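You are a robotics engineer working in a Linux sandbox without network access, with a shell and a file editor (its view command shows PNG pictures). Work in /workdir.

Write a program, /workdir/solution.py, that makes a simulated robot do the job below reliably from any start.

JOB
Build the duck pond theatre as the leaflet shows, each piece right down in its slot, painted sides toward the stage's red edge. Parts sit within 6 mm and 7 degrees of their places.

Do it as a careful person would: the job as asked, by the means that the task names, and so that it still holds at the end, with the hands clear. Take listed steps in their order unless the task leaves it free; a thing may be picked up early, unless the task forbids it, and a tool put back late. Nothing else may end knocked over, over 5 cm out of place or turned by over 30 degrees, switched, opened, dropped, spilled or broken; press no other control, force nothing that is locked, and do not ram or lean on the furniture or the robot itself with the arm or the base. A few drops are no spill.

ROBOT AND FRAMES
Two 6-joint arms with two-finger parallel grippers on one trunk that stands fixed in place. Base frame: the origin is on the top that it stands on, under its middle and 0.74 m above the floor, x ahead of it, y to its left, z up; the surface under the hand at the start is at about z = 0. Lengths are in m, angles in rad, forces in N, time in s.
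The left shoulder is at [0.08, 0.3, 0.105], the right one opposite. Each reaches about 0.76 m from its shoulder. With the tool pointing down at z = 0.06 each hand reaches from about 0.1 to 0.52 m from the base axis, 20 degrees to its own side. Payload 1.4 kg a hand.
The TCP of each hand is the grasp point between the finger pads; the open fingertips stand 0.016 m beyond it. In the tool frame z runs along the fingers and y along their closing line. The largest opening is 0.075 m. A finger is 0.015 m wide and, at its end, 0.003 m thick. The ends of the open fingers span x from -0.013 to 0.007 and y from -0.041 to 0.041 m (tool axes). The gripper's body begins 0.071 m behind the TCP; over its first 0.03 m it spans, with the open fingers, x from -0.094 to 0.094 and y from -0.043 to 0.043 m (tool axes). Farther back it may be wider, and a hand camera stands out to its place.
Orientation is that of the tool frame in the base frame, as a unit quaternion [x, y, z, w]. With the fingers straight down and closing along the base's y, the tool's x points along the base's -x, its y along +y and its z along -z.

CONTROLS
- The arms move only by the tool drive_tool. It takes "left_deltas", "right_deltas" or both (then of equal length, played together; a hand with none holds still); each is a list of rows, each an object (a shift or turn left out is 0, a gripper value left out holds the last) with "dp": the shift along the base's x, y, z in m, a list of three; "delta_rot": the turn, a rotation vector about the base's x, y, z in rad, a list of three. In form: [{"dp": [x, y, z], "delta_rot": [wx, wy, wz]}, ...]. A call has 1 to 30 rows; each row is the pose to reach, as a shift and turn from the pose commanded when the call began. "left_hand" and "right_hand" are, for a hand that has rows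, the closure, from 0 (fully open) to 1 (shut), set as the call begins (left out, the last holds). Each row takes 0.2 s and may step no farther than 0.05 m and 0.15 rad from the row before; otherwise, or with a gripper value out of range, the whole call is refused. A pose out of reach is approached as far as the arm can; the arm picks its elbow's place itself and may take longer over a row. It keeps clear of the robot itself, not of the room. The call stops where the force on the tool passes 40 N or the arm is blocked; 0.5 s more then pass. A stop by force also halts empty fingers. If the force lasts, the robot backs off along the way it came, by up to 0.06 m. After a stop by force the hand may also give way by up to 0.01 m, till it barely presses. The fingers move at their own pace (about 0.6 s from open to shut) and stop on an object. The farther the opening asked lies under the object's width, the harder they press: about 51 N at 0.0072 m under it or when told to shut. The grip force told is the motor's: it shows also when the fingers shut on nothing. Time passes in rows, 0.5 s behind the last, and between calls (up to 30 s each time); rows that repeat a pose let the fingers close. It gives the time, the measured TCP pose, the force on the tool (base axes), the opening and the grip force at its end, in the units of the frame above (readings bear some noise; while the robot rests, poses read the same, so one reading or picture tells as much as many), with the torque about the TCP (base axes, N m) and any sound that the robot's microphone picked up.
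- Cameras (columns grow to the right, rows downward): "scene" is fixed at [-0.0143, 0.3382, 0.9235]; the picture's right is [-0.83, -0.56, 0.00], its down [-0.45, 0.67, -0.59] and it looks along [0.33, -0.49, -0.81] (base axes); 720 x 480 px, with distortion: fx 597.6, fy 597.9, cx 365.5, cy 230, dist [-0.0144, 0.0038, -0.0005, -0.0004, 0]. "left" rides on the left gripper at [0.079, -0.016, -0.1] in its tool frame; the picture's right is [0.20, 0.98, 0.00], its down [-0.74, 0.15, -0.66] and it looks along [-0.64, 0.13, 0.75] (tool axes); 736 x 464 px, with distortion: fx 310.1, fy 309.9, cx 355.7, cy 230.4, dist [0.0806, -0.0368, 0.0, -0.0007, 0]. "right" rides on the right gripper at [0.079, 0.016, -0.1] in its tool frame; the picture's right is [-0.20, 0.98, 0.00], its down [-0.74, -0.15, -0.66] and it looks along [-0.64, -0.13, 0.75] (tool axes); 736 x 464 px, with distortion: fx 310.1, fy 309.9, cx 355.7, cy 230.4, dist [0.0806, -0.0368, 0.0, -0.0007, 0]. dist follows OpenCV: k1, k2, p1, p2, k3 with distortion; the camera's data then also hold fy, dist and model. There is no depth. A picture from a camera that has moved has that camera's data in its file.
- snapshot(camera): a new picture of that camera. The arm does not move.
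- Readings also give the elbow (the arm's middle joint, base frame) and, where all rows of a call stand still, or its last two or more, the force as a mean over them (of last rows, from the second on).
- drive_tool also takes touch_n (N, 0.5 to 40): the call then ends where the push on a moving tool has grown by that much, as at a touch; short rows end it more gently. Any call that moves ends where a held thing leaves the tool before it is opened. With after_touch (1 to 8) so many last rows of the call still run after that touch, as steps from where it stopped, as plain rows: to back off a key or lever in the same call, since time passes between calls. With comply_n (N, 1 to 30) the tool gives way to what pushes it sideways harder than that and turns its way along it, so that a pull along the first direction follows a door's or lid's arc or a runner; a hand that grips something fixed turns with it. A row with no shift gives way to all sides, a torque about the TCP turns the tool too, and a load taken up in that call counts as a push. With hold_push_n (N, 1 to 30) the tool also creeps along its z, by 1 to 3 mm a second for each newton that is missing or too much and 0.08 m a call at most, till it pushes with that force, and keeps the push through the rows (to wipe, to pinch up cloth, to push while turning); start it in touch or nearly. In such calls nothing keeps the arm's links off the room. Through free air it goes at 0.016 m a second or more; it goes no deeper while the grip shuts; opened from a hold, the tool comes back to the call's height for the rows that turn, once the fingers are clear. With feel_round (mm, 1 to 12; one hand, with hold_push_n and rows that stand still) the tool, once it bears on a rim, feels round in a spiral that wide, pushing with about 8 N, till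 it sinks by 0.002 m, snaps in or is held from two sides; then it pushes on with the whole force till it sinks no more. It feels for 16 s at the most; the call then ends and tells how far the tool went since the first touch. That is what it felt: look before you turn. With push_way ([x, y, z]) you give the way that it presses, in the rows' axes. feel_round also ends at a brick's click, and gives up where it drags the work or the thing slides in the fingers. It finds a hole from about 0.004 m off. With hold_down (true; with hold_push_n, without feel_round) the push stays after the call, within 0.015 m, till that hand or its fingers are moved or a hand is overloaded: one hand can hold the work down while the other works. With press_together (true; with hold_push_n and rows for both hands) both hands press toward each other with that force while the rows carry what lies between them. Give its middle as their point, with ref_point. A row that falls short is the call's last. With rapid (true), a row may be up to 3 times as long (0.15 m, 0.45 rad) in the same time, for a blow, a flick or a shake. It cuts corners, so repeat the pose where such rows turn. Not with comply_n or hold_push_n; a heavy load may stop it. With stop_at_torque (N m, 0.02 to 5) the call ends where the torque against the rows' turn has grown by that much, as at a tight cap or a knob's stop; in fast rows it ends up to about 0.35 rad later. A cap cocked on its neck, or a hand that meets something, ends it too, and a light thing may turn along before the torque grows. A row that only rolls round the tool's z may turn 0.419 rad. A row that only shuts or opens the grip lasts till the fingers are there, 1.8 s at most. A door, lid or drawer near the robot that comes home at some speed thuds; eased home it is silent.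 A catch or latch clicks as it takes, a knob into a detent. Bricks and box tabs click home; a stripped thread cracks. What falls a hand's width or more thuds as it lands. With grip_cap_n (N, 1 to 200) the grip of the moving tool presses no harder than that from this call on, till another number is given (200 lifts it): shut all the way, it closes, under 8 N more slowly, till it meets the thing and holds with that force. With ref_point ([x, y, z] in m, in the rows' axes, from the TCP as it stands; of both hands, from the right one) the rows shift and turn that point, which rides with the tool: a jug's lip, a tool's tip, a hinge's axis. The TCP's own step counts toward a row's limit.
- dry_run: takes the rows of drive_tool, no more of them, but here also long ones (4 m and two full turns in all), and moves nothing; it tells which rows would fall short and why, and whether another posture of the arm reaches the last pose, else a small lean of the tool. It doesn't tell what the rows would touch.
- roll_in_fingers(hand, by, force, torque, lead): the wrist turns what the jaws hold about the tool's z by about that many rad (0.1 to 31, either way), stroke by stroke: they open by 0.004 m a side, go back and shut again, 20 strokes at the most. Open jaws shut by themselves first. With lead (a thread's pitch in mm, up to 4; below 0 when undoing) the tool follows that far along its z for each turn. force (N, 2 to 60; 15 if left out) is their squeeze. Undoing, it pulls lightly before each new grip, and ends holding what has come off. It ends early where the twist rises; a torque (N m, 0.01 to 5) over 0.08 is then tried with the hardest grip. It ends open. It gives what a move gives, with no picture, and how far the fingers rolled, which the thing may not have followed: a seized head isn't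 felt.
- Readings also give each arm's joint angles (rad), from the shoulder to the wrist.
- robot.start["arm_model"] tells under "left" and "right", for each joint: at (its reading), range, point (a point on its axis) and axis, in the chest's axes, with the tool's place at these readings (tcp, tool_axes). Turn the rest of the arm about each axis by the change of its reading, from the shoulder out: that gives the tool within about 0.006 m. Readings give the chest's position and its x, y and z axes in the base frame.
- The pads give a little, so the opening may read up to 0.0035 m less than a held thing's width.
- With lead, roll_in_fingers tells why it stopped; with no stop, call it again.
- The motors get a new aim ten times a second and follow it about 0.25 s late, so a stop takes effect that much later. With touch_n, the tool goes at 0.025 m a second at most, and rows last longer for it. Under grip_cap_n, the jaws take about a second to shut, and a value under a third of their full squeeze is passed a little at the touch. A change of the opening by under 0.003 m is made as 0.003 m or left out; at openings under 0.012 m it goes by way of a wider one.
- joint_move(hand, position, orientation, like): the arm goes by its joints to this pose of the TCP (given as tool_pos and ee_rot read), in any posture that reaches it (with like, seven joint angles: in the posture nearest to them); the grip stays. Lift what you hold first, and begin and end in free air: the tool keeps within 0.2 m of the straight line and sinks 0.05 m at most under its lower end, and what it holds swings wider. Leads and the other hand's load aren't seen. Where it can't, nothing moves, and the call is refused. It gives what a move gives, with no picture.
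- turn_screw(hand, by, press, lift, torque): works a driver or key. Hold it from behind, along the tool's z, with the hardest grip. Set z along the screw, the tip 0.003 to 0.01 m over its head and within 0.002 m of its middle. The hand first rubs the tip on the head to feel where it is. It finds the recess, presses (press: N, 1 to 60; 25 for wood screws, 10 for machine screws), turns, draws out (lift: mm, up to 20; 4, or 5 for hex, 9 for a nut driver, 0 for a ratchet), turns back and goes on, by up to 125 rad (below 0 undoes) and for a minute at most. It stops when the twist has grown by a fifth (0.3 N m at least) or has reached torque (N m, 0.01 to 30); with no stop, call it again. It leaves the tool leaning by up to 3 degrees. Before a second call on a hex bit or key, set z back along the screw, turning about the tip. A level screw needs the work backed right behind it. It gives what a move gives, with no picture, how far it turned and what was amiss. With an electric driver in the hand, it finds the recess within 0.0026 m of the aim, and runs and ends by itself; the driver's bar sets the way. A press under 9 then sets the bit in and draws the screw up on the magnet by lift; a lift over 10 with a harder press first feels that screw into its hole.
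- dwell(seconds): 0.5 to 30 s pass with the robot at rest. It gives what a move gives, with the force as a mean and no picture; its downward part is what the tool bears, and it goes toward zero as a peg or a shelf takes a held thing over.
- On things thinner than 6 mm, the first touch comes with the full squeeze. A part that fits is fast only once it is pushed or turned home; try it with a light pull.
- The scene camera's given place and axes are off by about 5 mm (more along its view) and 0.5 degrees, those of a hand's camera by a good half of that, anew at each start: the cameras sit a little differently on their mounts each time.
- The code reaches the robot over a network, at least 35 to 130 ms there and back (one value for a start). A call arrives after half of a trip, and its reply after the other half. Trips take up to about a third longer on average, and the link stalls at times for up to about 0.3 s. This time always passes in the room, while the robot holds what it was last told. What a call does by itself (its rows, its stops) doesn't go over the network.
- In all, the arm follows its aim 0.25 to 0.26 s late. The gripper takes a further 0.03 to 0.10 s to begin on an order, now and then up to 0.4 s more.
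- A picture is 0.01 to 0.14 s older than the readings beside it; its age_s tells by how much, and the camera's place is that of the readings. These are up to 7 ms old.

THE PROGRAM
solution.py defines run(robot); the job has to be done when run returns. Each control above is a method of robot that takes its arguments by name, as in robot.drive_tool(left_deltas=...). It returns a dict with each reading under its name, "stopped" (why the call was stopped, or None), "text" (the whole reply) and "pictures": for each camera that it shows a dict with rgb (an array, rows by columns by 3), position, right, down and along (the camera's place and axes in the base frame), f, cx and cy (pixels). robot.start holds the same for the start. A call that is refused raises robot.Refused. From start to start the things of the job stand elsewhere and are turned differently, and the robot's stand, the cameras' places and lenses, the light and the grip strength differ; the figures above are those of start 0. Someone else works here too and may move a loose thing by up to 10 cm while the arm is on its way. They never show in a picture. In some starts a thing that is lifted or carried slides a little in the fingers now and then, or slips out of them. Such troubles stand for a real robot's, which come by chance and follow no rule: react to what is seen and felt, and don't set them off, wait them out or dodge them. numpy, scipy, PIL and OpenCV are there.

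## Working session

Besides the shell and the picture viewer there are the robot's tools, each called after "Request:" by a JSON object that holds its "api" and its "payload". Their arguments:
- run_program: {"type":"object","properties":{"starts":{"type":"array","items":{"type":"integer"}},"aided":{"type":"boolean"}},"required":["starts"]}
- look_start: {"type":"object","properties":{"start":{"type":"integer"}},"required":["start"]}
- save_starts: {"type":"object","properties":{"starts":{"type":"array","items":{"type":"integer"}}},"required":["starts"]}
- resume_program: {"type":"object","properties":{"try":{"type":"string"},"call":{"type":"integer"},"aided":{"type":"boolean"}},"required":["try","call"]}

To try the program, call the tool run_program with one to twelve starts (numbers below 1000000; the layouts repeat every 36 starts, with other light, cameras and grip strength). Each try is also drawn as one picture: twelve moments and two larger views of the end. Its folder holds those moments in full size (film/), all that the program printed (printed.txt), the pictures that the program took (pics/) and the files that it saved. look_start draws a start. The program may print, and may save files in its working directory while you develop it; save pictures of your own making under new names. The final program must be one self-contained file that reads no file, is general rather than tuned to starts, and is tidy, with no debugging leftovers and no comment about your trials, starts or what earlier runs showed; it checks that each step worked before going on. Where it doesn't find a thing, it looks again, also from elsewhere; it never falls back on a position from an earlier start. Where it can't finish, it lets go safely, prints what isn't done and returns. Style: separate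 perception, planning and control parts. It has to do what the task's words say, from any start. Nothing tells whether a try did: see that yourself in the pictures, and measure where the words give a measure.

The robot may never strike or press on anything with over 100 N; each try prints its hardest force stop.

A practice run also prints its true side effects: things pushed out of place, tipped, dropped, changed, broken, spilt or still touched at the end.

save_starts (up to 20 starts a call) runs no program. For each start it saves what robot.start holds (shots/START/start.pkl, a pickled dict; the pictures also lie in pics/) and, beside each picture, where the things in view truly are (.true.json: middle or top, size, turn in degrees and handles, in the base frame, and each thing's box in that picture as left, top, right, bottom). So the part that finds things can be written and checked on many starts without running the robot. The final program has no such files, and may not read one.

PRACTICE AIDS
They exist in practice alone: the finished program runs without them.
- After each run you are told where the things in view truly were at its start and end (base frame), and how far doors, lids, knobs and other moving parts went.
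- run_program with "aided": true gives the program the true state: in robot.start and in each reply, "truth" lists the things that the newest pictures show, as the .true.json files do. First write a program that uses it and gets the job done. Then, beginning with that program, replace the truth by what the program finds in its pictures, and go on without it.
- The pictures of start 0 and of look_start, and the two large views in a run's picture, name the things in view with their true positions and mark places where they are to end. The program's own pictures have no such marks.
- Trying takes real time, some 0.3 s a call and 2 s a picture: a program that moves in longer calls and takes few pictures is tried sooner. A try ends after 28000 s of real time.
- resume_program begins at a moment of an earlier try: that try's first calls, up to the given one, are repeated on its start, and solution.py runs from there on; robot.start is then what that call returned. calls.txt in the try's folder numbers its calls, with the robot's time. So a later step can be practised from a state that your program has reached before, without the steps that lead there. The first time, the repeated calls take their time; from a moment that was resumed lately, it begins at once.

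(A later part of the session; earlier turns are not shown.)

```bash
cd /workdir; cat src/p4b_finder.py src/p5_belief.py
```

```text
# ======================================================================================
# Perception: finding a thing anywhere in a picture
# ======================================================================================


def hues(colours):
    """Colours as shares of their sum, with a little of their brightness."""
    values = np.minimum(colours, 255) + 6.0
    total = values.sum(-1, keepdims=True)
    return np.concatenate([values / total - 1 / 3, 0.1 * np.log(total)], -1)


def misfit(seen, expected):
    """How far hues are from those expected, from 0 to 1; strong ones vary more."""
    return np.minimum(np.linalg.norm(seen - expected, axis=-1) / (0.07 + 0.36 * np.linalg.norm(expected[..., :3], axis=-1)), 1)


def sorted_out(colours):
    """A few colours that stand for these, and which of them each is like."""
    _, first, kinds = np.unique((colours // 16) @ (1, 32, 1024), return_index=True, return_inverse=True)
    return colours[first], kinds


def surface(shape, count=160):
    """Patches of a shape as it looks from six sides: their middles, their normals scaled by their areas, and their
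    colours in full light."""
    size, patches = shape.high - shape.low, []
    pitch = np.sqrt(2 * size @ np.roll(size, 1) / count)
    for side in np.r_[np.eye(3), -np.eye(3)]:
        counts = np.where(side, 1, np.ceil(size / pitch)).astype(int)
        eye = (shape.low + shape.high) / 2 + 50 * side
        rays = unit(shape.low + size * (np.array(list(np.ndindex(*counts))) + 0.5) / counts - eye)
        reach, colours = trace(eye, rays, [Body(shape, np.eye(4))])
        area = np.prod(np.where(side, 1, size / counts))
        patches += [(eye + far * ray, area * side, colour) for far, ray, colour in zip(reach, rays, colours / lit(side[None], UP)) if np.isfinite(far)]
    return map(np.array, zip(*patches))


class Ground:
    """How high the table and what lies on it are between the robot's feet and the leaflet, and how they look from above."""
    CORNER, CELL, SIZE = np.array([-0.18, -0.6]), 0.003, np.array([160, 400])

    def __init__(self, bodies):
        eye = 50 * UP
        spots = self.CORNER + self.CELL * np.indices(self.SIZE).reshape(2, -1).T
        rays = unit(np.pad(spots, ((0, 0), (0, 1))) - eye)
        reach, colours = trace(eye, rays, bodies)
        self.heights, self.tones = np.maximum(eye[2] + rays[:, 2] * reach, 0), tones(colours)

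    def _cells(self, points):
        return np.clip(np.rint((points[..., :2] - self.CORNER) / self.CELL).astype(int), 0, self.SIZE - 1) @ (self.SIZE[1], 1)

    def holds(self, points, beyond=0.0):
        """Whether they are over it, or no farther than this beyond its far side."""
        return ((points[..., :2] > self.CORNER) & (points[..., :2] < self.CORNER + self.CELL * self.SIZE + (beyond, 0))).all(-1)

    def rest(self, shape, frames):
        """The poses raised or lowered till the shape touches."""
        points = carry(frames, shape.some(50))
        return shifted(frames, (self.heights[self._cells(points)] - points[..., 2]).max(1)[:, None] * UP)

    def likeness(self, points, seen):
        """How well the tones seen at these points go with its own."""
        seen, expected = (values - values.mean(0) for values in (seen, self.tones[self._cells(points)]))
        return (seen * expected).sum() / np.sqrt((seen ** 2).sum() * (expected ** 2).sum() + 1)

    def seek(self, views):
        """Its pose on the table that goes best with the colours in these views, whose poses are in the base frame."""
        spots = np.array(list(itertools.product(np.arange(0.1, 0.6, 0.012), np.arange(-0.64, 0.42, 0.012), [0.012])))
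        points = np.vstack([spots[view.shows(spots)] for view in views])
        seen = tones(np.vstack([view.colours(view.project(spots))[view.shows(spots)] for view in views]))
        centre, span = np.array([0.32, -0.1, 0.0]), np.array([0.16, 0.28, 0.3])
        for count, narrowing in (((15, 25, 7), 0.2), ((9, 11, 7), 0.3), ((7, 7, 7), 0)):
            guesses = centre + span * np.array(list(itertools.product(*(np.linspace(-1, 1, n) for n in count))))
            frames = pose(guesses * (1, 1, 0), about(2, guesses[:, 2]))
            best = np.argmax([self.likeness(carry(back, points), seen) for back in inverse(frames)])
            centre, span = guesses[best], narrowing * span
        return frames[best]


class Clues:
    """For each pixel of a view and each colour of a palette, how much better that colour accounts for the pixel
    than the known scene does."""
    STRIDE = 2

    def __init__(self, view, palette, scene, ground):
        self.view, self.eye, self.size = view, view.pose[:3, 3], view.size // self.STRIDE
        seen = cv2.resize(view.image, tuple(self.size), interpolation=cv2.INTER_AREA).reshape(-1, 3)
        self.rays = view.rays((np.indices(self.size[::-1]).reshape(2, -1).T[:, ::-1] + 0.5) * self.STRIDE - 0.5)
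        self.reach, expected = trace(self.eye, self.rays, scene + view.fingers)
        shown = np.isinf(view.cover[::self.STRIDE, ::self.STRIDE].ravel()) & ground.holds(floor(self.eye, self.rays), 0.15)
        known = shown & np.isfinite(self.reach) & (seen.max(1) < 250)
        ratios = np.r_[seen[known] / expected[known], [(1, 1, 1)]]
        tint = np.median(ratios / ratios.mean(1, keepdims=True), 0) * np.median(ratios)
        self.gains = shown * (self._unexplained(seen, expected, tint, shown) - misfit(hues(seen), hues(palette * tint)[:, None]))

    def _unexplained(self, seen, expected, tint, shown):
        """How far each pixel is from any blend of the colours that the scene should have there or next to it.
        Large areas are taken to have the colour that most of them shows."""
        palette, kinds = sorted_out(expected)
        areas = [seen[shown & (kinds == kind)] for kind in range(len(palette))]
        usual = hues(np.array([np.median(area, 0) if len(area) > 1500 else colour * tint for area, colour in zip(areas, palette)]))
        low, high = (spread_out(usual[kinds].reshape(*self.size[::-1], 4), np.ones((3, 3))).reshape(-1, 4) for spread_out in (cv2.erode, cv2.dilate))
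        return misfit(hues(seen), np.clip(hues(seen), low, high))

    def weigh(self, points, areas, kinds):
        """For stacks of patches, the gain of each stack and the area that it should show."""
        offsets = points - self.eye
        lengths = np.linalg.norm(offsets, axis=2)
        cells = (self.view.pixels(offsets @ self.view.pose[:3, :3]) + 0.5) // self.STRIDE
        inside = ((cells >= 0) & (cells < self.size)).all(2)
        index = np.where(inside, cells @ (1, self.size[0]), 0).astype(int)
        facing = np.maximum(-(areas * offsets).sum(2) / lengths, 0) * inside * (lengths < self.reach[index] + 0.004)
        return (facing * self.gains[kinds, index]).sum(1), facing.sum(1)


class Finder:
    """Proposes poses at which a shape accounts for colours in some pictures that the rest of the scene does not."""

    def __init__(self, views, shape, scene, ground, rng):
        self.shape, self.ground, self.rng = shape, ground, rng
        self.points, self.areas, colours = surface(shape)
        palette, self.kinds = sorted_out(colours)
        self.shaded = len(palette)
        self.clues = [Clues(view, np.r_[palette, SIDE_LIGHT * palette], scene, ground) for view in views]

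    def score(self, frames):
        """For a stack of poses, about what share of the shape accounts for something."""
        points, areas = carry(frames, self.points), carry(pose(rotation=frames[:, :3, :3]), self.areas)
        kinds = self.kinds + self.shaded * (unit(areas)[..., 2] < 0.5)
        gain, area = np.sum([clues.weigh(points, areas, kinds) for clues in self.clues], 0)
        return gain / (area + 0.1 * len(self.clues) * np.abs(self.areas).sum()) * self.ground.holds(frames[:, :3, 3])

    def _likelihood(self, frames, rests):
        """The score, less for poses that are tilted from all attitudes of rest."""
        tilts = np.linalg.norm(frames[:, None, 2, :3] - rests[:, 2], axis=2).min(1)
        return self.score(frames) * (0.75 + 0.25 / (1 + tilts / 0.1))

    def _seeds(self, clues, rests, tilt, count):
        """Poses that put a patch of the shape on a pixel of its colour."""
        odds = np.maximum(clues.gains.reshape(2, self.shaded, -1).max(0), 0) ** 2 * np.bincount(self.kinds)[:, None] + 1e-12
        kinds, pixels = np.unravel_index(self.rng.choice(odds.size, count, p=odds.ravel() / odds.sum()), odds.shape)
        patches = np.argmax((self.kinds == kinds[:, None]) * self.rng.random((count, len(self.kinds))), 1)
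        tilts = Rotation.from_rotvec(tilt * self.rng.standard_t(2, (count, 3))).as_matrix()
        frames = pose(rotation=about(2, self.rng.uniform(-np.pi, np.pi, count)) @ tilts @ self.rng.choice(rests, count))
        for _ in range(2):
            spots = carry(frames, self.points[patches, None])[:, 0]
            hits = clues.eye + (floor(clues.eye, clues.rays[pixels]) - clues.eye) * (1 - spots[:, 2:] / clues.eye[2])
            frames = self.ground.rest(self.shape, shifted(frames, hits - spots))
        return frames

    def _polish(self, frame, rests, tilt):
        middle, size = pose((self.shape.low + self.shape.high) / 2), np.linalg.norm(self.shape.high - self.shape.low)
        frames = frame[None]
        for scatter in np.geomspace(0.1 * size, 0.001, 9):
            frames = np.repeat(frames @ middle, 240 // len(frames), 0)
            steps = self.rng.normal(size=(len(frames), 6)) * (self.rng.random((len(frames), 6)) < 0.6)
            steps *= np.r_[[scatter] * 3, tilt, tilt, 2 * scatter / size]
            frames = pose(frames[:, :3, 3] + steps[:, :3], Rotation.from_rotvec(steps[:, 3:]).as_matrix() @ frames[:, :3, :3])
            frames = self.ground.rest(self.shape, frames @ inverse(middle))
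            frames = frames[np.argsort(-self._likelihood(frames, rests))[:6]]
        return frames[0]

    def proposals(self, rests, tilt, count):
        """So many different poses, the best first. The shape rests in one of these attitudes, about so much tilted."""
        frames = np.concatenate([self._seeds(clues, rests, tilt, 2000) for clues in np.resize(self.clues, 10)])
        scores, found = np.concatenate([self._likelihood(part, rests) for part in np.split(frames, 10)]), []
        corners = np.array(list(itertools.product(*zip(self.shape.low, self.shape.high))))
        for _ in range(2 * count):
            seed = frames[scores.argmax()]
            found.append(self._polish(seed, rests, tilt))
            for frame in (seed, found[-1]):
                apart = np.linalg.norm(carry(frames, corners) - carry(frame, corners), axis=2).mean(1)
                scores[apart < 0.2 * np.linalg.norm(corners[0] - corners[-1])] = -np.inf
        return [found[k] for k in np.argsort(-self._likelihood(np.array(found), rests))[:count]]
# ======================================================================================
# Perception: what is known of the arms' errors and of where things are
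# ======================================================================================


def read_joints(reply, hand):
    """The joint angles are told coarsely, so they are refined by the tool's pose. The third of seven is not a joint."""
    chain, q = CHAINS[hand], np.delete(reply[hand + "_joint angles"], 2)
    tool = pose(reply[hand + "_tool_pos"], Rotation.from_quat(reply[hand + "_ee_rot"]).as_matrix())
    rates, noise = chain.rates(q), spread([0.17] * 3, [1] * 3)
    return q + rates.T @ np.linalg.solve(rates @ rates.T + noise, difference(tool, chain.tool(q)))


class Belief:
    """A Kalman filter over named blocks of six numbers: joint errors, or small steps from an anchoring pose."""
    DRIFT = np.array([0.0012, 0.0009, 0.0012, 0.002, 0.002, 0.003])

    def __init__(self):
        self.blocks, self.anchors, self.carriers = {}, {}, {}
        self.state, self.covariance = np.zeros(0), np.zeros((0, 0))
        self.readings, self.ways, self.gaps = {}, {hand: np.zeros(6) for hand in HANDS}, {}
        for hand, chain in CHAINS.items():
            self.reset((hand, "foot"), spread([0.004] * 3, [0.015] * 3), pose(chain.foot))
            self.reset((hand, "mount"), spread([0.0025] * 3, [0.0045] * 3), chain.mount)
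            self.reset((hand, "zero"), spread(0.008, 0.01, 0.01, 0.03, 0.04, 0.04))
            self.reset((hand, "flex"), spread(0, 0.0004, 0.0005, 0.003, 0.005, 0), values=(0, 0.0008, 0.0012, 0.007, 0.013, 0))
            self.reset((hand, "play"), spread(0.001, 0, 0, 0.0015, 0.0015, 0.001), values=(0.002, 0, 0, 0.001, 0.001, 0))
            self.reset((hand, "drift"), spread(self.DRIFT))

    def reset(self, name, covariance, anchor=None, carrier=None, values=0):
        if name not in self.blocks:
            self.blocks[name] = slice(len(self.state), len(self.state) + 6)
            self.state, self.covariance = np.pad(self.state, (0, 6)), np.pad(self.covariance, (0, 6))
        block = self.blocks[name]
        self.covariance[block] = self.covariance[:, block] = 0
        self.state[block], self.covariance[block, block] = values, covariance
        self.anchors[name], self.carriers[name] = anchor, carrier

    def loosen(self, name, covariance):
        self.covariance[self.blocks[name], self.blocks[name]] += covariance

    def renew(self, name, covariance):
        """Keeps a thing's pose, but with this doubt in place of what was learnt."""
        self.reset(name, covariance, self[name], self.carriers[name])

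    def doubt(self, name):
        return self.covariance[self.blocks[name], self.blocks[name]]

    def __getitem__(self, name):
        values = self.state[self.blocks[name]]
        return values if self.anchors[name] is None else nudged(self.anchors[name], values)

    def note(self, reply):
        for hand in HANDS:
            self.read(hand, read_joints(reply, hand), reply[hand + "_finger_gap"])

    def read(self, hand, joints, gap):
        """Takes in new readings; the part of the joints' errors that follows no rule fades as the arm moves."""
        moved = joints - self.readings.get(hand, joints)
        self.readings[hand], self.gaps[hand] = joints, gap
        self.ways[hand] = np.clip(self.ways[hand] + moved / 0.002, -1, 1)
        kept = np.exp(-np.linalg.norm(moved) / 0.6)
        block = self.blocks[hand, "drift"]
        self.state[block] *= kept
        self.covariance[block] *= kept
        self.covariance[:, block] *= kept
        self.loosen((hand, "drift"), spread(self.DRIFT) * (1 - kept ** 2))

    def shake(self, hand, ways, shaken):
        """Joints that have swung to and fro are anywhere in their play."""
        self.ways[hand] = ways
        self.loosen((hand, "drift"), spread(0.0008 * shaken))

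    def joint_errors(self, hand, joints, ways):
        """True joint angles less those read, for joints that last moved the given ways."""
        load = CHAINS[hand].load(joints)
        slack = np.where(np.isin(np.arange(6), (0, 5)), -ways, np.tanh(load / 0.05))
        return self[hand, "zero"] + self[hand, "drift"] + self[hand, "flex"] * load + self[hand, "play"] * slack

    def joints(self, hand):
        return self.readings[hand] + self.joint_errors(hand, self.readings[hand], self.ways[hand])

    def stand(self, hand):
        """The frame that an arm's chain is given in, in the board's frame."""
        return inverse(self["board"]) @ self[hand, "foot"] @ pose(-CHAINS[hand].foot)

    def tool(self, hand):
        return self.stand(hand) @ CHAINS[hand].tool(self.joints(hand))

    def frame(self, carrier):
        """The frame that a piece's pose is kept in: that of a hand, of another thing or, with no carrier, of the board."""
        return self.tool(carrier) if carrier in HANDS else self.where(carrier) if carrier else np.eye(4)

    def lineage(self, name):
        """The name, that of its carrier, that of the carrier's carrier, and so on."""
        return [name] + self.lineage(self.carriers.get(name)) if name else []

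    def where(self, name):
        """The pose of a camera, the stage or a piece in the board's frame."""
        if name in HANDS:
            return self.tool(name) @ self[name, "mount"]
        if name == "scene":
            return inverse(self["board"]) @ self[name]
        return self.frame(self.carriers[name]) @ self[name]

    def _rates(self, function, *names):
        """How a pose that depends on the board and on these hands and things changes with the state."""
        blocks = [block for key, block in self.blocks.items() if key == "board" or key in names or key[0] in names]
        here, rates = function(), np.zeros((6, len(self.state)))
        for index in np.r_[tuple(blocks)]:
            if self.covariance[index, index] > 0:
                self.state[index] += 1e-6
                rates[:, index] = difference(function(), here) / 1e-6
                self.state[index] -= 1e-6
        return rates

    def rates(self, names):
        return np.vstack([self._rates(lambda: self.where(name), *self.lineage(name)) for name in names])

    def absorb(self, rates, prior, steps, posterior):
        """Takes in a fit that began with the prior covariance and ended at these steps with the posterior one."""
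        gain = self.covariance @ rates.T @ np.linalg.pinv(prior, rcond=1e-13, hermitian=True)
        self.state += gain @ steps
        self.covariance -= gain @ (prior - posterior) @ gain.T
        self.covariance = (self.covariance + self.covariance.T) / 2

    def hand_over(self, name, carrier):
        """From now on the piece moves with this carrier."""
        def relative():
            return inverse(self.frame(carrier)) @ self.where(name)

        block, change = self.blocks[name], np.eye(len(self.state))
        change[block] = self._rates(relative, *self.lineage(name), *self.lineage(carrier))
        self.anchors[name], self.carriers[name], self.state[block] = relative(), carrier, 0
        self.covariance = change @ self.covariance @ change.T

    def lay_flat(self, name, point, normal):
        """A piece that hangs free in a hand has this plane of it midway between the pads, whatever was thought before."""
        grip, block = self[name], self.blocks[name]
        across, spot = grip[:3, :3] @ normal, carry(inverse(grip), PINCH)
        axes = turn(np.cross(across, (0, np.sign(across[1]), 0))) @ grip[:3, :3]
        spot -= (spot - point) @ normal * normal
        self.anchors[name], self.state[block] = pose(PINCH - axes @ spot, axes), 0
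        bound = np.r_[block][[1, 3, 5]]
        self.covariance[bound] = self.covariance[:, bound] = 0
        self.let_slip(name, spread(0.0002, 0.0002, 0.0002, 0.006, 0.004, 0.006))

    def slip(self, name, covariance):
        """The covariance of a held piece's step, given that about the pinch in the tool's axes."""
        return swung(covariance, self[name][:3, 3] - PINCH)

    def let_slip(self, name, covariance):
        self.loosen(name, self.slip(name, covariance))
```

```bash
cd /workdir; cat src/p6_eyes.py
```

```text
# ======================================================================================
# Perception: the world as seen
# ======================================================================================


class Thing(Body):
    """A loose body, known to the belief by its name. Left to itself it rests with one of these leans."""

    def __init__(self, name, shape, leans, part=None):
        super().__init__(shape, np.eye(4))
        self.name, self.part, self.rests, self.lost = name, part, about(1, leans), False

    @property
    def middle(self):
        return carry(self.pose, (self.shape.low + self.shape.high) / 2)

    def outline(self, count):
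        """So many points on its edges, in the board's frame."""
        return carry(self.pose, self.shape.some(count))


class World:
    """The board, the stage, the pieces and the room, in the board's frame."""
    IN_SLOT = spread(0.0002, 0.0005, 0.0002, 0.003, 0.012, 0.008)
    TIPPED = spread(0.0002, 0.0005, 0.0004, 0.003, 0.04, 0.008)
    BRUSHED = spread(0.0006, 0.0006, 0, 0, 0, 0.004)

    def __init__(self):
        self.belief, kit = Belief(), kit_list()
        self.board, self.trunk = Body(board_shape(), np.eye(4)), Body(trunk_shape(), np.eye(4))
        self.rooms = {lost: Body(room_shape(lost), np.eye(4)) for lost in (False, True)}
        self.stage, self.leaflet = Thing("stage", stage_shape(kit), [0]), Thing("leaflet", leaflet_shape(), [LEAFLET_LEAN])
        self.pieces = {part.name: Thing(part.name, part.shape, [np.pi / 2, -np.pi / 2] + [0] * part.stands, part) for part in kit}
        self.things = [self.stage, self.leaflet, *self.pieces.values()]
        self.belief.reset("stage", 4 * self.BRUSHED, np.eye(4))
        self.belief.reset("leaflet", self.BRUSHED, pose((0.24, 0, 0), self.leaflet.rests[0]))
        self.leaflet.lost = True
        for part in kit:
            self.belief.reset(part.name, self.IN_SLOT + (4 * self.BRUSHED if part.rests_on else 0), part.rack)

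    def update(self):
        self.trunk.pose = inverse(self.belief["board"])
        for thing in self.things:
            thing.pose = self.belief.where(thing.name)

    def bodies(self):
        self.update()
        return [self.board] + [thing for thing in self.things if not thing.lost]

    def obstacles(self):
        """A lost thing counts where it was last thought to be."""
        self.update()
        return [self.rooms[self.leaflet.lost], self.trunk, self.board] + self.things

    def is_loose(self, thing):
        """Whether it is neither held nor in a slot."""
        racked = thing.part and not thing.part.stands and (np.abs(difference(thing.pose, thing.part.rack)) < [0.008] * 3 + [0.15] * 3).all()
        return not racked and self.belief.carriers[thing.name] is None

    def vagueness(self, thing, shift):
        """The covariance of a loose thing whose points are about so far off."""
        size, tilts = np.linalg.norm(thing.shape.high - thing.shape.low), thing.part is not None
        turns = spread(0, 0, 0, *(2 * shift / np.linalg.norm((thing.shape.high - thing.shape.low) * (1 - np.eye(3)), axis=1)))
        axes = block_diag(np.eye(3), thing.pose[:3, :3])
        covariance = spread(shift, shift, 0.4 * shift * tilts, 0, 0, 2 * shift / size) + tilts * axes @ turns @ axes.T
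        return swung(covariance, thing.pose[:3, 3] - thing.middle)

    def is_built_in(self, body):
        return body in self.pieces.values() and not body.lost and "stage" in self.belief.lineage(body.name)

    def touchy(self, piece):
        """The piece and those built in that tip at a touch."""
        return [each for each in self.pieces.values()
                if self.is_built_in(each) and (each is piece or each.shape.high[2] > 0.1 or each.part.rests_on)]

    def leaning(self, piece, lean):
        """The piece's seat when it, or what bears it, leans forward by this angle in the stage."""
        foot = pose((piece.part.seat[0, 3], 0, STAGE_TOP * MM))
        return self.belief.where("stage") @ foot @ pose(rotation=about(1, -lean)) @ inverse(foot) @ piece.part.seat

    def giving_way(self, body, piece, play):
        """The body as it stands once a hand at the piece's seat has brushed it aside in its slot."""
        side = np.sign(piece.part.seat[0, 3] - body.part.seat[0, 3]) if self.is_built_in(body) else 0
        return Body(body.shape, self.leaning(body, side * play)) if side else body

    def holder(self, piece):
        return self.belief.carriers[piece.name] if self.belief.carriers[piece.name] in HANDS else None

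    def is_pinched(self, piece):
        """Whether a hand holds it by its faces."""
        return self.holder(piece) and abs(self.belief[piece.name][1, 0]) > 0.7

    def held_by(self, hand):
        return next((piece for piece in self.pieces.values() if self.holder(piece) == hand), None)

    def bearers(self, piece):
        return [self.pieces[name] for name in piece.part.rests_on]

    def riders(self, piece):
        return [rider for rider in self.pieces.values() if self.belief.carriers[rider.name] == piece.name and not rider.lost]

    def goal(self, piece):
        """Where the piece belongs, given how the stage and the pieces that are to bear it stand now."""
        seat = piece.part.seat
        goal, bearers = self.belief.where("stage") @ seat, self.bearers(piece)
        places = [self.belief.where(bearer.name) @ inverse(bearer.part.seat) for bearer in bearers]
        if len(bearers) == 1:
            return pose((*(places[0] @ seat)[:2, 3], goal[2, 3]), goal[:3, :3])
        if len(bearers) == 2:
            ends = [carry(place, (*bearer.part.seat[:2, 3], seat[2, 3])) for place, bearer in zip(places, bearers)]
            across = ends[0] - ends[1]
            return pose((*np.mean(ends, 0)[:2], goal[2, 3]), about(2, np.arctan2(-across[0], across[1])))
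        return goal

    def usual_places(self, thing):
        if thing is self.leaflet:
            return [pose((0.235, y, 0), thing.rests[0]) for y in np.arange(-0.12, 0.121, 0.02)]
        return [thing.pose] + ([thing.part.rack, self.goal(thing)] if thing.part else [])

    def suppose(self, thing, frame, doubt):
        """Takes a thing to be at a pose in the board's frame; a loose one within about this distance."""
        self.belief.reset(thing.name, self.TIPPED, frame)
        if thing.part and self.is_seated(thing):
            self.belief.reset(thing.name, self.TIPPED, inverse(self.belief.frame(thing.part.carrier)) @ frame, thing.part.carrier)
        self.update()
        if self.is_loose(thing):
            self.belief.renew(thing.name, self.vagueness(thing, doubt))

    def offsets(self, piece):
        """How far the two ends of the piece's tabs are from where they belong."""
        ends = np.array([(0, 1, 0), (0, -1, 0)]) * piece.part.span
        return carry(self.belief.where(piece.name), ends) - carry(self.goal(piece), ends)

    def standoff(self, piece):
        """How far a piece that is to hang on its bearer is behind that, at the tip of its hook."""
        return carry(inverse(self.belief.where(piece.part.rests_on[0])) @ self.belief.where(piece.name), (0, 0, -HOOK_LENGTH * MM))[0]

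    def landmarks(self, piece):
        """What a camera should see while the piece goes in: the piece here and in its seat, and the two ends of that."""
        span, drop = piece.part.span, 0.03 * bool(piece.part.rests_on)
        ends = itertools.product([-0.012], np.add.outer((-span, span), (-0.005, 0.005)).ravel(), np.array([2, 4, 6, 8]) * MM - drop)
        return np.vstack([piece.outline(15), carry(self.goal(piece), np.vstack([piece.shape.some(20), *ends]))])

    def height(self, piece):
        return self.offsets(piece)[:, 2].max()

    def is_seated(self, piece, height=0.002):
        slant = np.linalg.norm(difference(self.belief.where(piece.name), self.goal(piece))[3:])
        return (np.abs(self.offsets(piece)) < (0.003, 0.003, height)).all() and slant < 0.11

    def overhang(self, piece):
        """How far leaning has taken the middle of a seated piece from its place."""
        middle = (piece.shape.low + piece.shape.high) / 2
        return abs(carry(inverse(self.leaning(piece, 0)) @ self.belief.where(piece.name), middle)[0] - middle[0])

    def is_done(self, piece):
        return self.is_built_in(piece) and self.is_seated(piece) and self.overhang(piece) < 0.0048

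    def unfinished(self):
        """The pieces that are not yet right: a held one first, then in the leaflet's order."""
        self.update()
        return sorted((piece for piece in self.pieces.values() if not self.is_done(piece)), key=lambda piece: not self.holder(piece))

    def jolt(self, thing):
        """The covariance of the jump that a thing makes when it slides in the fingers or is knocked."""
        if self.holder(thing):
            return self.belief.slip(thing.name, spread(0.005, 0, 0.005, 0, 0.07, 0))
        if self.is_loose(thing):
            return self.vagueness(thing, 0.005)
        return spread(0.0005, 0.001, 0.004, 0.04, 0.03, 0.01)

    def arm_balls(self, hand, q=None, gap=None):
        """The balls that fill an arm, as it stands or at other joint angles."""
        belief = self.belief
        return carry(belief.stand(hand), CHAINS[hand].balls(belief.joints(hand) if q is None else q, gap or belief.gaps[hand]))

    def read_balls(self, hand, q, gap=None):
        """The same balls in the base frame, where the robot takes them to be from its readings."""
        return CHAINS[hand].balls(q - self.belief.joint_errors(hand, q, np.zeros(6)), gap or self.belief.gaps[hand])


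Finding = collections.namedtuple("Finding", "merit pose plain")


class Eyes:
    """Takes pictures and corrects the belief by them."""
    CAMERA_NOISE = spread([0.0001] * 3, [0.0007] * 3)
    PIECE_NOISE = spread([0.00008] * 3, [0.0008] * 3)
    FAIR, LEAD = 0.45, 4

    def __init__(self, robot, world):
        self.robot, self.world, self.belief = robot, world, world.belief
        self.rng, self.last_view = np.random.default_rng(0), None

    def view(self, camera):
        view = View(self.robot.snapshot(camera=camera)["pictures"][camera])
        view.camera, view.jolts, self.last_view = camera, {}, view
        return view

    def place(self, view):
        """Gives the view its camera's pose and marks what the arms hide."""
        view.pose, view.fingers = self.belief.where(view.camera), []
        view.cover[:] = np.inf
        for hand, chain in CHAINS.items():
            solid = np.ones(len(chain.radii), bool)
            if view.camera != "scene":
                solid[:len(chain.hand)] = chain.hand[:, 2] < (-0.05 if hand == view.camera else -0.04)
                view.fingers += finger_bodies(self.belief.tool(hand), self.belief.gaps[hand])
            balls = self.world.arm_balls(hand)
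            solid &= np.linalg.norm(balls - view.pose[:3, 3], axis=1) > chain.radii + 0.03
            view.cover_with(balls[solid], chain.radii[solid] + (0.005 if hand == view.camera else 0.008))

    def fit(self, view, targets, jolts):
        """Fits the targets to a view, allowing that some of them have made jumps of these sizes."""
        self.place(view)
        scene, things = self.world.bodies(), [target for target in targets if target is not self.world.board]
        rates, covariance = self.belief.rates([view.camera] + [thing.name for thing in things]), self.belief.covariance.copy()
        for thing, size in jolts.items():
            block = self.belief.blocks[thing.name]
            covariance[block, block] += size ** 2 * self.world.jolt(thing)
        prior = rates @ covariance @ rates.T + block_diag(self.CAMERA_NOISE, *[self.PIECE_NOISE] * len(things))
        fit = Fit([view], targets, scene, [view, *things], prior)
        fit.hunt(self.rng)
        fit.refine()
        fit.evidence, fit.supports = (covariance, rates, prior), {target: fit.support(target) for target in targets}
        fit.leads = {target: fit.lead(target) for target in targets}
        fit.merit = sum((count * share + 6) / (count + 12) for count, share in fit.supports.values())
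        for thing in jolts:
            cost = 0.05 + 4 / (fit.supports[thing][0] + 12) if self.world.holder(thing) else 0.2
            fit.merit -= cost if fit.leads[thing] > self.LEAD else np.inf
        fit.jolts = jolts
        REPORT(fit, 0)
        return fit

    def best_fit(self, view, targets):
        """The plain fit, or one in which targets that fit poorly have jumped, if they fit well then."""
        best = self.fit(view, targets, {})
        for target, size in itertools.product(sorted(targets, key=best.leads.get), (1, 2.5)):
            count, share = best.supports[target]
            loose = target is not self.world.board
            if count > (60 if target is self.world.stage else 20) and share < (0.85 if loose and self.world.holder(target) else 0.68):
                jolts = {**best.jolts, target: size} if loose else best.jolts
                best = max(best, self.fit(view, targets, jolts), key=lambda fit: fit.merit)
        best.jolts and SAY("jolted", *[thing.name for thing in best.jolts])
        return best

    def take_in(self, fit):
        self.belief.covariance, fit.views[0].jolts = fit.evidence[0], fit.jolts
        self.belief.absorb(*fit.evidence[1:], fit.root @ fit.state, fit.covariance())
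        self.world.update()

    def examine(self, view, *things):
        """Corrects the belief by a picture, unless the camera itself seems out of place.
        Tells of each thing that shows clearly enough whether it was there."""
        board, stage = self.world.board, self.world.stage
        targets, sight = list(dict.fromkeys([board] + [stage] * (not stage.lost) + list(things))), {}
        while targets:
            best = self.best_fit(view, targets)
            seen = [target for target in targets if best.leads[target] > self.LEAD]
            if (board in sight or stage in sight) and not (board in seen or (stage in seen and stage not in best.jolts)):
                break
            missed = [target for target in targets if best.leads[target] < -self.LEAD * (8 if target is stage else 1)]
            if not missed:
                if seen:
                    self.take_in(best)
                sight.update(dict.fromkeys(seen, True))
                break
            worst = min(missed, key=lambda target: best.supports[target][1])
            sight[worst] = False
            targets.remove(worst)
        self.place(view)
        self.world.update()
        return sight

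    def find(self, views, thing):
        """Looks for a thing all over some pictures and at its usual places. Tells those in which it is plain."""
        def trial(frame, doubt):
            world.suppose(thing, frame, doubt)
            rates = self.belief.rates([thing.name])
            fit = Fit(views, [thing], scene + [thing], [thing], rates @ self.belief.covariance @ rates.T + self.PIECE_NOISE)
            fit.hunt(self.rng)
            count, share = fit.refine().support()
            colours = finder.score(thing.pose[None])[0] if finder else 1
            SAY("proposal", thing.name, count, share, colours, thing.middle * 1000, turn_vector(thing.pose) * 57.3)
            plain = [view for view in views if fit.lead(view=view) > self.LEAD]
            return Finding(count * (share - self.FAIR) * np.clip(colours / 0.08, 0, 1), thing.pose, plain)

        world, last, thing.lost = self.world, thing.pose, True
        scene = [body for body in world.bodies() if not (thing is world.stage and world.is_built_in(body))]
        ground = Ground([world.board, world.stage][:1 + bool(thing.part)])
        finder = None if thing is world.leaflet else Finder(views, thing.shape, scene, ground, self.rng)
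        places = world.usual_places(thing) + (finder.proposals(thing.rests, 0.06 * bool(thing.part), 4) if finder else [])
        best = max(itertools.starmap(trial, itertools.product(places, (0.003, 0.007))), key=lambda finding: finding.merit)
        for doubt in (0.002, 0.004) * 3:
            best = max(best, trial(best.pose, doubt), key=lambda finding: finding.merit)
        thing.lost = best.merit < self.LEAD
        world.suppose(thing, last if thing.lost else best.pose, 0.002)
        return [] if thing.lost else best.plain

    def find_swung(self, view, piece):
        """Looks for a held piece at all the angles that it may have swung to between the pads. Tells whether it was there."""
        def trial(angle):
            self.belief.reset(piece.name, World.IN_SLOT, pose(PINCH, about(1, angle)) @ pose(-PINCH) @ grip, hand)
            self.belief.let_slip(piece.name, spread(0.006, 0.001, 0.006, 0.04, 0.1, 0.04))
            return self.fit(view, [self.world.board, piece], {}).leads[piece]

        hand, grip = self.world.holder(piece), self.belief[piece.name]
        lead, angle = max((trial(angle), angle) for angle in np.linspace(-3, 3, 41))
        trial(angle if lead > self.LEAD else 0)
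        SAY("swung", lead, angle)
        return self.examine(view, piece).get(piece)

    def calibrate_mount(self, hand):
        """Finds where the camera sits on the hand from the outline of the fingers."""
        view, name = self.view(hand), (hand, "mount")
        fingers, chain = finger_bodies(np.eye(4), self.belief.gaps[hand]), CHAINS[hand]
        prior = self.belief.doubt(name) + 4 * self.CAMERA_NOISE
        best = None
        for _ in range(3):
            view.pose = self.belief[name]
            rear = chain.hand[:, 2] < -0.04
            view.cover_with(chain.hand_balls(self.belief.gaps[hand])[rear][:-7], chain.hand[rear, 3][:-7] + 0.01)
            fit = Fit([view], fingers, fingers, [view], prior)
            fit.hunt(self.rng)
            fit.refine()
            if best is None or fit.support()[1] > best.support()[1]:
                best = fit
            if best.support()[1] > 0.8:
                break
        REPORT(best, 0)
        if best.support()[1] > 0.55:
            self.belief.absorb(np.eye(len(self.belief.state))[self.belief.blocks[name]], prior, best.root @ best.state, best.covariance())
        return best.support()[1] > 0.55

    def find_board(self, camera):
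        """Finds the board anywhere on the table: by its colours in the pictures of all cameras, then by its edges
        in the picture of this one."""
        views = {name: self.view(name) for name in ("scene", *HANDS)}
        self.belief.reset("scene", spread([0.006] * 3, [0.009] * 3), views["scene"].told)
        self.belief.reset("board", np.zeros((6, 6)), np.eye(4))
        for view in views.values():
            self.place(view)
        frame = Ground([self.world.board, self.world.stage]).seek(views.values())
        SAY("board", frame[:3, 3] * 1000, turn_vector(frame)[2])
        self.belief.reset("board", spread(0.01, 0.01, 0.002, 0, 0, 0.025), frame)
        return self.examine(views[camera]).get(self.world.board, False)
```

```bash
cd /workdir; sed -n 1,280p src/p7_plan.py
```

```text
# ======================================================================================
# Planning
# ======================================================================================


def other(hand):
    return HANDS[hand == "left"]


def nearest(bodies, centres, radii, horizon=0.04):
    """For each set of balls the least distance to the bodies, up to the horizon."""
    points, radii = centres.reshape(-1, 3).T.copy(), np.broadcast_to(radii, centres.shape[:-1]).ravel()
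    least = np.full(len(radii), horizon)

    def near(local, low, high, chosen):
        return np.maximum(low[:, None] - local, local - high[:, None]).max(0) - radii[chosen] < least[chosen]

    for body in bodies:
        local = body.pose[:3, :3].T @ (points - body.pose[:3, 3:])
        some = np.flatnonzero(near(local, body.shape.low, body.shape.high, np.s_[:]))
        for solid, box in zip(body.shape.solids, body.shape.boxes) if len(some) else ():
            few = some[near(local.take(some, 1), *box, some)]
            if len(few):
                least[few] = np.minimum(least[few], solid.distance(local.take(few, 1).T) - radii[few])
    return least.reshape(centres.shape[:-1]).min(-1)


def between(first, first_radii, second, second_radii):
    """The least distance between two sets of balls, or between those of each pair in two stacks of sets."""
    if first.ndim == 3:
        pairs = zip(first, np.broadcast_to(second, (len(first), *second.shape[-2:])))
        return np.array([between(a, first_radii, b, second_radii) for a, b in pairs])
    return ((cdist(first, second) - second_radii).min(1) - first_radii).min()


class Space:
    """The room that one arm has, with a certain gap between its fingers and perhaps a piece between them."""
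    LEAST_MARGIN = 0.045

    def __init__(self, world, hand, gap, held=None, grip=None, without=(), extra=(), alone=False):
        self.world, self.hand, self.chain, self.gap, self.stand = world, hand, CHAINS[hand], gap, world.belief.stand(hand)
        self.bodies = [*extra] + [body for body in world.obstacles() if body is not held and body not in without]
        self.load = None if held is None else carry(grip, held.shape.points[held.shape.rank < 0.12])
        self.errors = world.belief.joint_errors(hand, world.belief.readings[hand], np.zeros(6))
        self.rivals = []
        if not alone:
            self.beside(world.belief.joints(other(hand)))

    def beside(self, q, gap=None):
        """Keeps clear of the other arm at these joint angles, in truth and as the robot reckons it."""
        self.rivals.append((self.world.arm_balls(other(self.hand), q, gap), self.world.read_balls(other(self.hand), q, gap)))
        return self

    def near_seat(self, piece, play=SLOT_PLAY):
        self.bodies = [self.world.giving_way(body, piece, play) for body in self.bodies]
        return self

    def balls(self, q):
        return carry(self.stand, self.chain.balls(q, self.gap))

    def solve(self, tool):
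        return self.chain.solve(inverse(self.stand) @ tool)

    def tool(self, q):
        return self.stand @ self.chain.tool(q)

    def margin(self, q):
        return np.minimum(self.chain.margin(q), self.chain.margin(q - self.errors))

    def clearance(self, q):
        """For a stack of joint angles; where a joint is too near its limit there is none."""
        reached = self.margin(q) > self.LEAST_MARGIN
        result, q = np.full(len(q), -1.0), q[reached]
        if len(q):
            centres, radii = self.balls(q), self.chain.radii
            if self.load is not None:
                centres = np.concatenate([carry(self.tool(q), self.load), centres], 1)
                radii = np.r_[np.full(len(self.load), MM), radii]
            least = nearest(self.bodies, centres[:, :-5], radii[:-5])
            least = np.minimum(least, 2 * (between(centres[:, :-15], radii[:-15], centres[:, -9:], radii[-9:]) - 0.012))
            for true, read in self.rivals:
                apart = between(centres, radii, true, self.chain.berth)
                near = apart < 0.08
                reckoned = between(self.world.read_balls(self.hand, q[near], self.gap), self.chain.radii, read, self.chain.berth)
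                least[near] = np.min([least[near], apart[near], reckoned - 0.003], 0)
            result[reached] = least
        return result

    def line(self, tool, shift, step=0.004):
        """Joint angles along a straight shift of the tool."""
        count = int(np.ceil(np.linalg.norm(shift) / step))
        return self.solve(shifted(tool, np.linspace(0, 1, count + 1)[:, None] * shift))

    def depth(self, tool):
        """How far the tool can sink before it touches, up to 0.015 m."""
        return MM * np.cumprod(self.clearance(self.line(tool, -0.015 * UP, MM)) > 0).sum()

    def way_out(self, tool):
        """The best straight shift in the plane of the pads that takes the fingers clear, and the clearance on it."""
        best = (-np.inf, None, -1)
        for angle in np.radians([0, 20, -20, 40, -40, 65, -65, 90, -90]):
            way = tool[:3, :3] @ (np.sin(angle), 0, -np.cos(angle))
            clearances = self.clearance(self.line(tool, 0.1 * way, 0.005))
            for end in range(3, len(clearances)):
                least = clearances[:end + 1].min()
                if clearances[end] > 0.0105 and least > -0.002:
                    score = min(least, 0.004) * 1000 - 0.4 * abs(angle) - 0.08 * end + 70 * min(clearances[end], 0.018)
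                    best = max(best, (score, 0.005 * end * way, least), key=lambda option: option[0])
        return best[1:]


class Router:
    """Finds paths in joint space that keep more room the farther they are from their ends."""
    ROOM = 0.018
    WEIGHTS = np.array([0.45, 0.45, 0.35, 0.26, 0.2, 0.12])

    def __init__(self, space, start, goal, rng):
        self.space, self.rng, self.ends = space, rng, np.array([start, goal])
        space.LEAST_MARGIN = min(space.LEAST_MARGIN, space.margin(self.ends).min() - 0.005)
        self.at_ends = np.maximum(space.clearance(self.ends), (-0.03, -0.004))

    def length(self, step):
        return np.linalg.norm(step * self.WEIGHTS, axis=-1)

    def free(self, a, b):
        q = np.linspace(a, b, int(self.length(b - a) / 0.006) + 2)
        needed = np.minimum(self.room, (self.at_ends - 0.0015 + 0.12 * self.length(q[:, None] - self.ends)).min(1))
        return all((self.space.clearance(q[part]) >= needed[part]).all() for part in (np.s_[3::6], np.s_[:]))

    def route(self):
        for self.room in (self.ROOM, self.ROOM / 2):
            path = list(self.ends) if self.free(*self.ends) else self._grown()
            if path:
                return self._shortened(path)
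        return None

    def _roomier(self, q):
        """A short step from these joint angles that gains room and height."""
        way, best = np.zeros(6), []
        for length, scatter in ((0.006, 1), (0.012, 0.3), (0.025, 0.2), (0.04, 0.12)):
            ways = unit(way + scatter * self.rng.normal(size=(60, 6)))
            nodes = q + length * ways / self.WEIGHTS
            gains = self.space.clearance(nodes) + 0.1 * self.space.tool(nodes)[:, 2, 3] + 0.04 * np.minimum(self.space.margin(nodes), 0.3)
            order = np.argsort(-gains)
            way, best = unit(ways[order[:4]].mean(0)), [nodes[order[0]]] + best
        return next((node for node in best if self.free(q, node)), q)

    def _grown(self):
        """Grows two trees from the ends till they meet: first out of the narrows, then at random."""
        chain = self.space.chain
        low, high = np.maximum(self.ends.min(0) - 0.8, chain.LOW), np.minimum(self.ends.max(0) + 0.8, chain.HIGH)
        trees = [[[end]] for end in self.ends]
        for attempt in range(700):
            grown, opposite = trees[attempt % 2], trees[1 - attempt % 2]
            if attempt < 10 or self.rng.random() < 0.05:
                branch = grown[-1] if attempt < 10 else grown[self.rng.integers(len(grown))]
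                node = self._roomier(branch[-1])
            else:
                aim = self.rng.uniform(low, high)
                branch = min(grown, key=lambda path: self.length(path[-1] - aim))
                node = branch[-1] + (aim - branch[-1]) * min(1, self.rng.uniform(0.04, 0.16) / self.length(aim - branch[-1]))
            if self.free(branch[-1], node):
                grown.append(branch + [node])
                meeting = min(opposite, key=lambda path: self.length(path[-1] - node))
                if self.free(node, meeting[-1]):
                    path = grown[-1] + meeting[::-1]
                    return path[::-1] if attempt % 2 else path
        return None

    def _shortened(self, path):
        kept, here = [path[0]], 0
        while here < len(path) - 1:
            here = next(k for k in range(len(path) - 1, here, -1) if k == here + 1 or self.free(path[here], path[k]))
            kept.append(path[here])
        return kept


class Grasp:
    """A hand, the tool's pose in the frame of the piece that it takes, and the piece's width there. If it takes
    the piece from the other hand, the offer is that arm's joint angles."""
    OPENING, RELEASE = 0.010, 0.005

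    def __init__(self, hand, tool, width, opening=OPENING):
        self.hand, self.tool, self.width, self.open_gap, self.offer = hand, tool, width, width + opening, None
        self.by_faces = abs(tool[0, 1]) > 0.7

    @property
    def plane(self):
        """A point and the normal of the plane that lies midway between the pinched sides of the piece."""
        return (np.zeros(3), np.eye(3)[0]) if self.by_faces else (carry(self.tool, FINGERTIP), unit(self.tool[:3, 1] * (0, 1, 1)))

    def aim(self, place, planned):
        """The tool's pose for a piece that is found a little off the planned place. Fingers that go for its edges
        need not turn with it."""
        return pose((place @ self.tool)[:3, 3], ((place if self.by_faces else planned) @ self.tool)[:3, :3])


def thickness(piece):
    return piece.shape.handle.high[2] - piece.shape.handle.low[2]


Pinches = collections.namedtuple("Pinches", "tools marks width")


def face_pinches(piece):
    """Poses of the tool that pinch the piece by its faces, with a mark for how well each holds it."""
    solid = piece.shape.handle
    step = np.clip((solid.high - solid.low)[:2] / 12, 0.003, 0.011)
    middle = (solid.high + solid.low) / 2
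    offsets = [np.arange(-int(h / s), int(h / s) + 1) * s for h, s in zip((solid.high - solid.low)[:2] / 2, step)]
    spots = np.array([(middle[2], middle[0] + y, middle[1] + z) for y in offsets[0] for z in offsets[1]])
    tools, marks = [], []
    for side, tilt in itertools.product((1, -1), np.radians(np.arange(-170, 181, 10))):
        axes = about(0, tilt) @ np.array([[0, side, 0], [side, 0, 0], [0, 0, -1]])
        frames = pose(spots - axes @ PINCH, axes)
        cover = (solid.distance(carry(frames, PAD)) < -0.0008).mean(1)
        roots = carry(frames, [(x, 0, -0.055) for x in np.linspace(-0.09, 0.005, 12)])
        kept = (cover > 0.45) & (piece.shape.distance(roots).min(1) > 0)
        mark = 4 * np.minimum(cover, 0.85) - 14 * np.abs(spots[:, 1]) - 3 * spots[:, 2] - 0.3 * min(tilt ** 2, 2)
        tools.append(frames[kept])
        marks.append(mark[kept])
    return Pinches(np.concatenate(tools), np.concatenate(marks), thickness(piece))


def askew(pinches):
    """The same pinches with the fingers leaning toward either face, which a loose piece follows as they shut."""
    leans = pose(PINCH, about(0, np.array([-0.25, -0.12, 0.12, 0.25]))) @ pose(-PINCH)
    return Pinches(np.concatenate([pinches.tools @ lean for lean in leans]), (pinches.marks - [[1], [0], [0], [1]]).ravel(), pinches.width)


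def edge_pinches(piece, rng, count=130):
    """Sets of poses in which the fingertips pinch a lying piece from above by two opposite edges."""
    solid, down = piece.shape.solids[0], np.array([-np.sign(piece.pose[2, 0]), 0, 0])
    depth = solid.high[2] - solid.low[2]
    rim = np.insert(solid.outline, 0, solid.low[2] + depth / 2, 1)
    points, ways, _ = sampled(zip(rim, np.roll(rim, -1, 0)), 0.003)
    spans, normals = points - points[:, None], np.cross(ways, (1, 0, 0))
    widths, facing = np.linalg.norm(spans, axis=2), (unit(spans) * normals).sum(2)
    facing = np.minimum(facing, facing.T)
    pairs = np.argwhere((facing > 0.93) & (widths > 0.01) & (widths < 0.06))
    flips, skews, tilts, reaches = np.array(list(itertools.product(
        (0, np.pi), np.linspace(-0.3, 0.3, 7), np.linspace(-0.8, 0.8, 9), np.array([0.2, 0.5, 0.75]) * depth))).T
    for first, second in rng.permutation(pairs)[:count]:
        middle, across, width = (points[first] + points[second]) / 2, unit(spans[first, second]), widths[first, second]
        axes = np.c_[np.cross(across, down), across, down] @ about(2, flips) @ about(0, skews) @ about(1, tilts)
        tips = middle + np.outer(reaches - depth / 2 - 0.005 * np.abs(np.sin(tilts)), down)
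        bites = reaches - width / 2 * np.abs(skews)
        marks = 100 * facing[first, second] - 120 * abs(middle[1]) + 600 * np.minimum(bites, 0.008) - 6 * np.abs(skews) - 3 * np.abs(tilts)
        yield Pinches(pose(tips - axes @ FINGERTIP, axes)[bites > 0.002], marks[bites > 0.002], width)


class Station:
    """Where a hand takes a piece, or leaves it in its seat, with a mark for how well each grasp suits that."""

    def __init__(self, world, piece, hand, pinches, room, play, at_seat):
        rise, (tools, _, width) = piece.part.gate + 0.005, pinches
        places = [world.goal(piece) @ piece.part.way_in(h) if at_seat else shifted(piece.pose, h * UP) for h in (0, rise)]
        self.tools, self.room, self.exits = places[0] @ tools, room, {}
        gap = width + (Grasp.RELEASE if at_seat else Grasp.OPENING)
        self.open = Space(world, hand, gap, without=[piece], alone=True)
        shut = Space(world, hand, width, without=[piece], alone=True)
        if at_seat:
            self.open.near_seat(piece, play), shut.near_seat(piece, play)
        low, high = (shut.solve(place @ tools) for place in places)
        margins = np.minimum(shut.margin(low), shut.margin(high))
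        self.marks = np.full(len(tools), -np.inf)
        self.open.LEAST_MARGIN = shut.LEAST_MARGIN = 0.03 + 12 * room
        reached = np.flatnonzero(margins > shut.LEAST_MARGIN)
        for batch in np.array_split(reached, len(reached) // 200 + 1) if len(reached) else ():
            least = self.open.clearance(low[batch])
            batch, least = batch[least > room], least[least > room]
            least = np.minimum(least, shut.clearance(high[batch]))
            self.marks[batch] = np.where(least > room, 7 * np.minimum(margins[batch], 0.2) + 400 * np.minimum(least, 0.005), -np.inf)
        self.open.bodies.append(Body(piece.shape, places[0]))

    def has_exit(self, index):
        if index not in self.exits:
            out, least = self.open.way_out(self.tools[index])
            self.exits[index] = out is not None and least > min(self.room - 0.001, 0.001)
        return self.exits[index]
```

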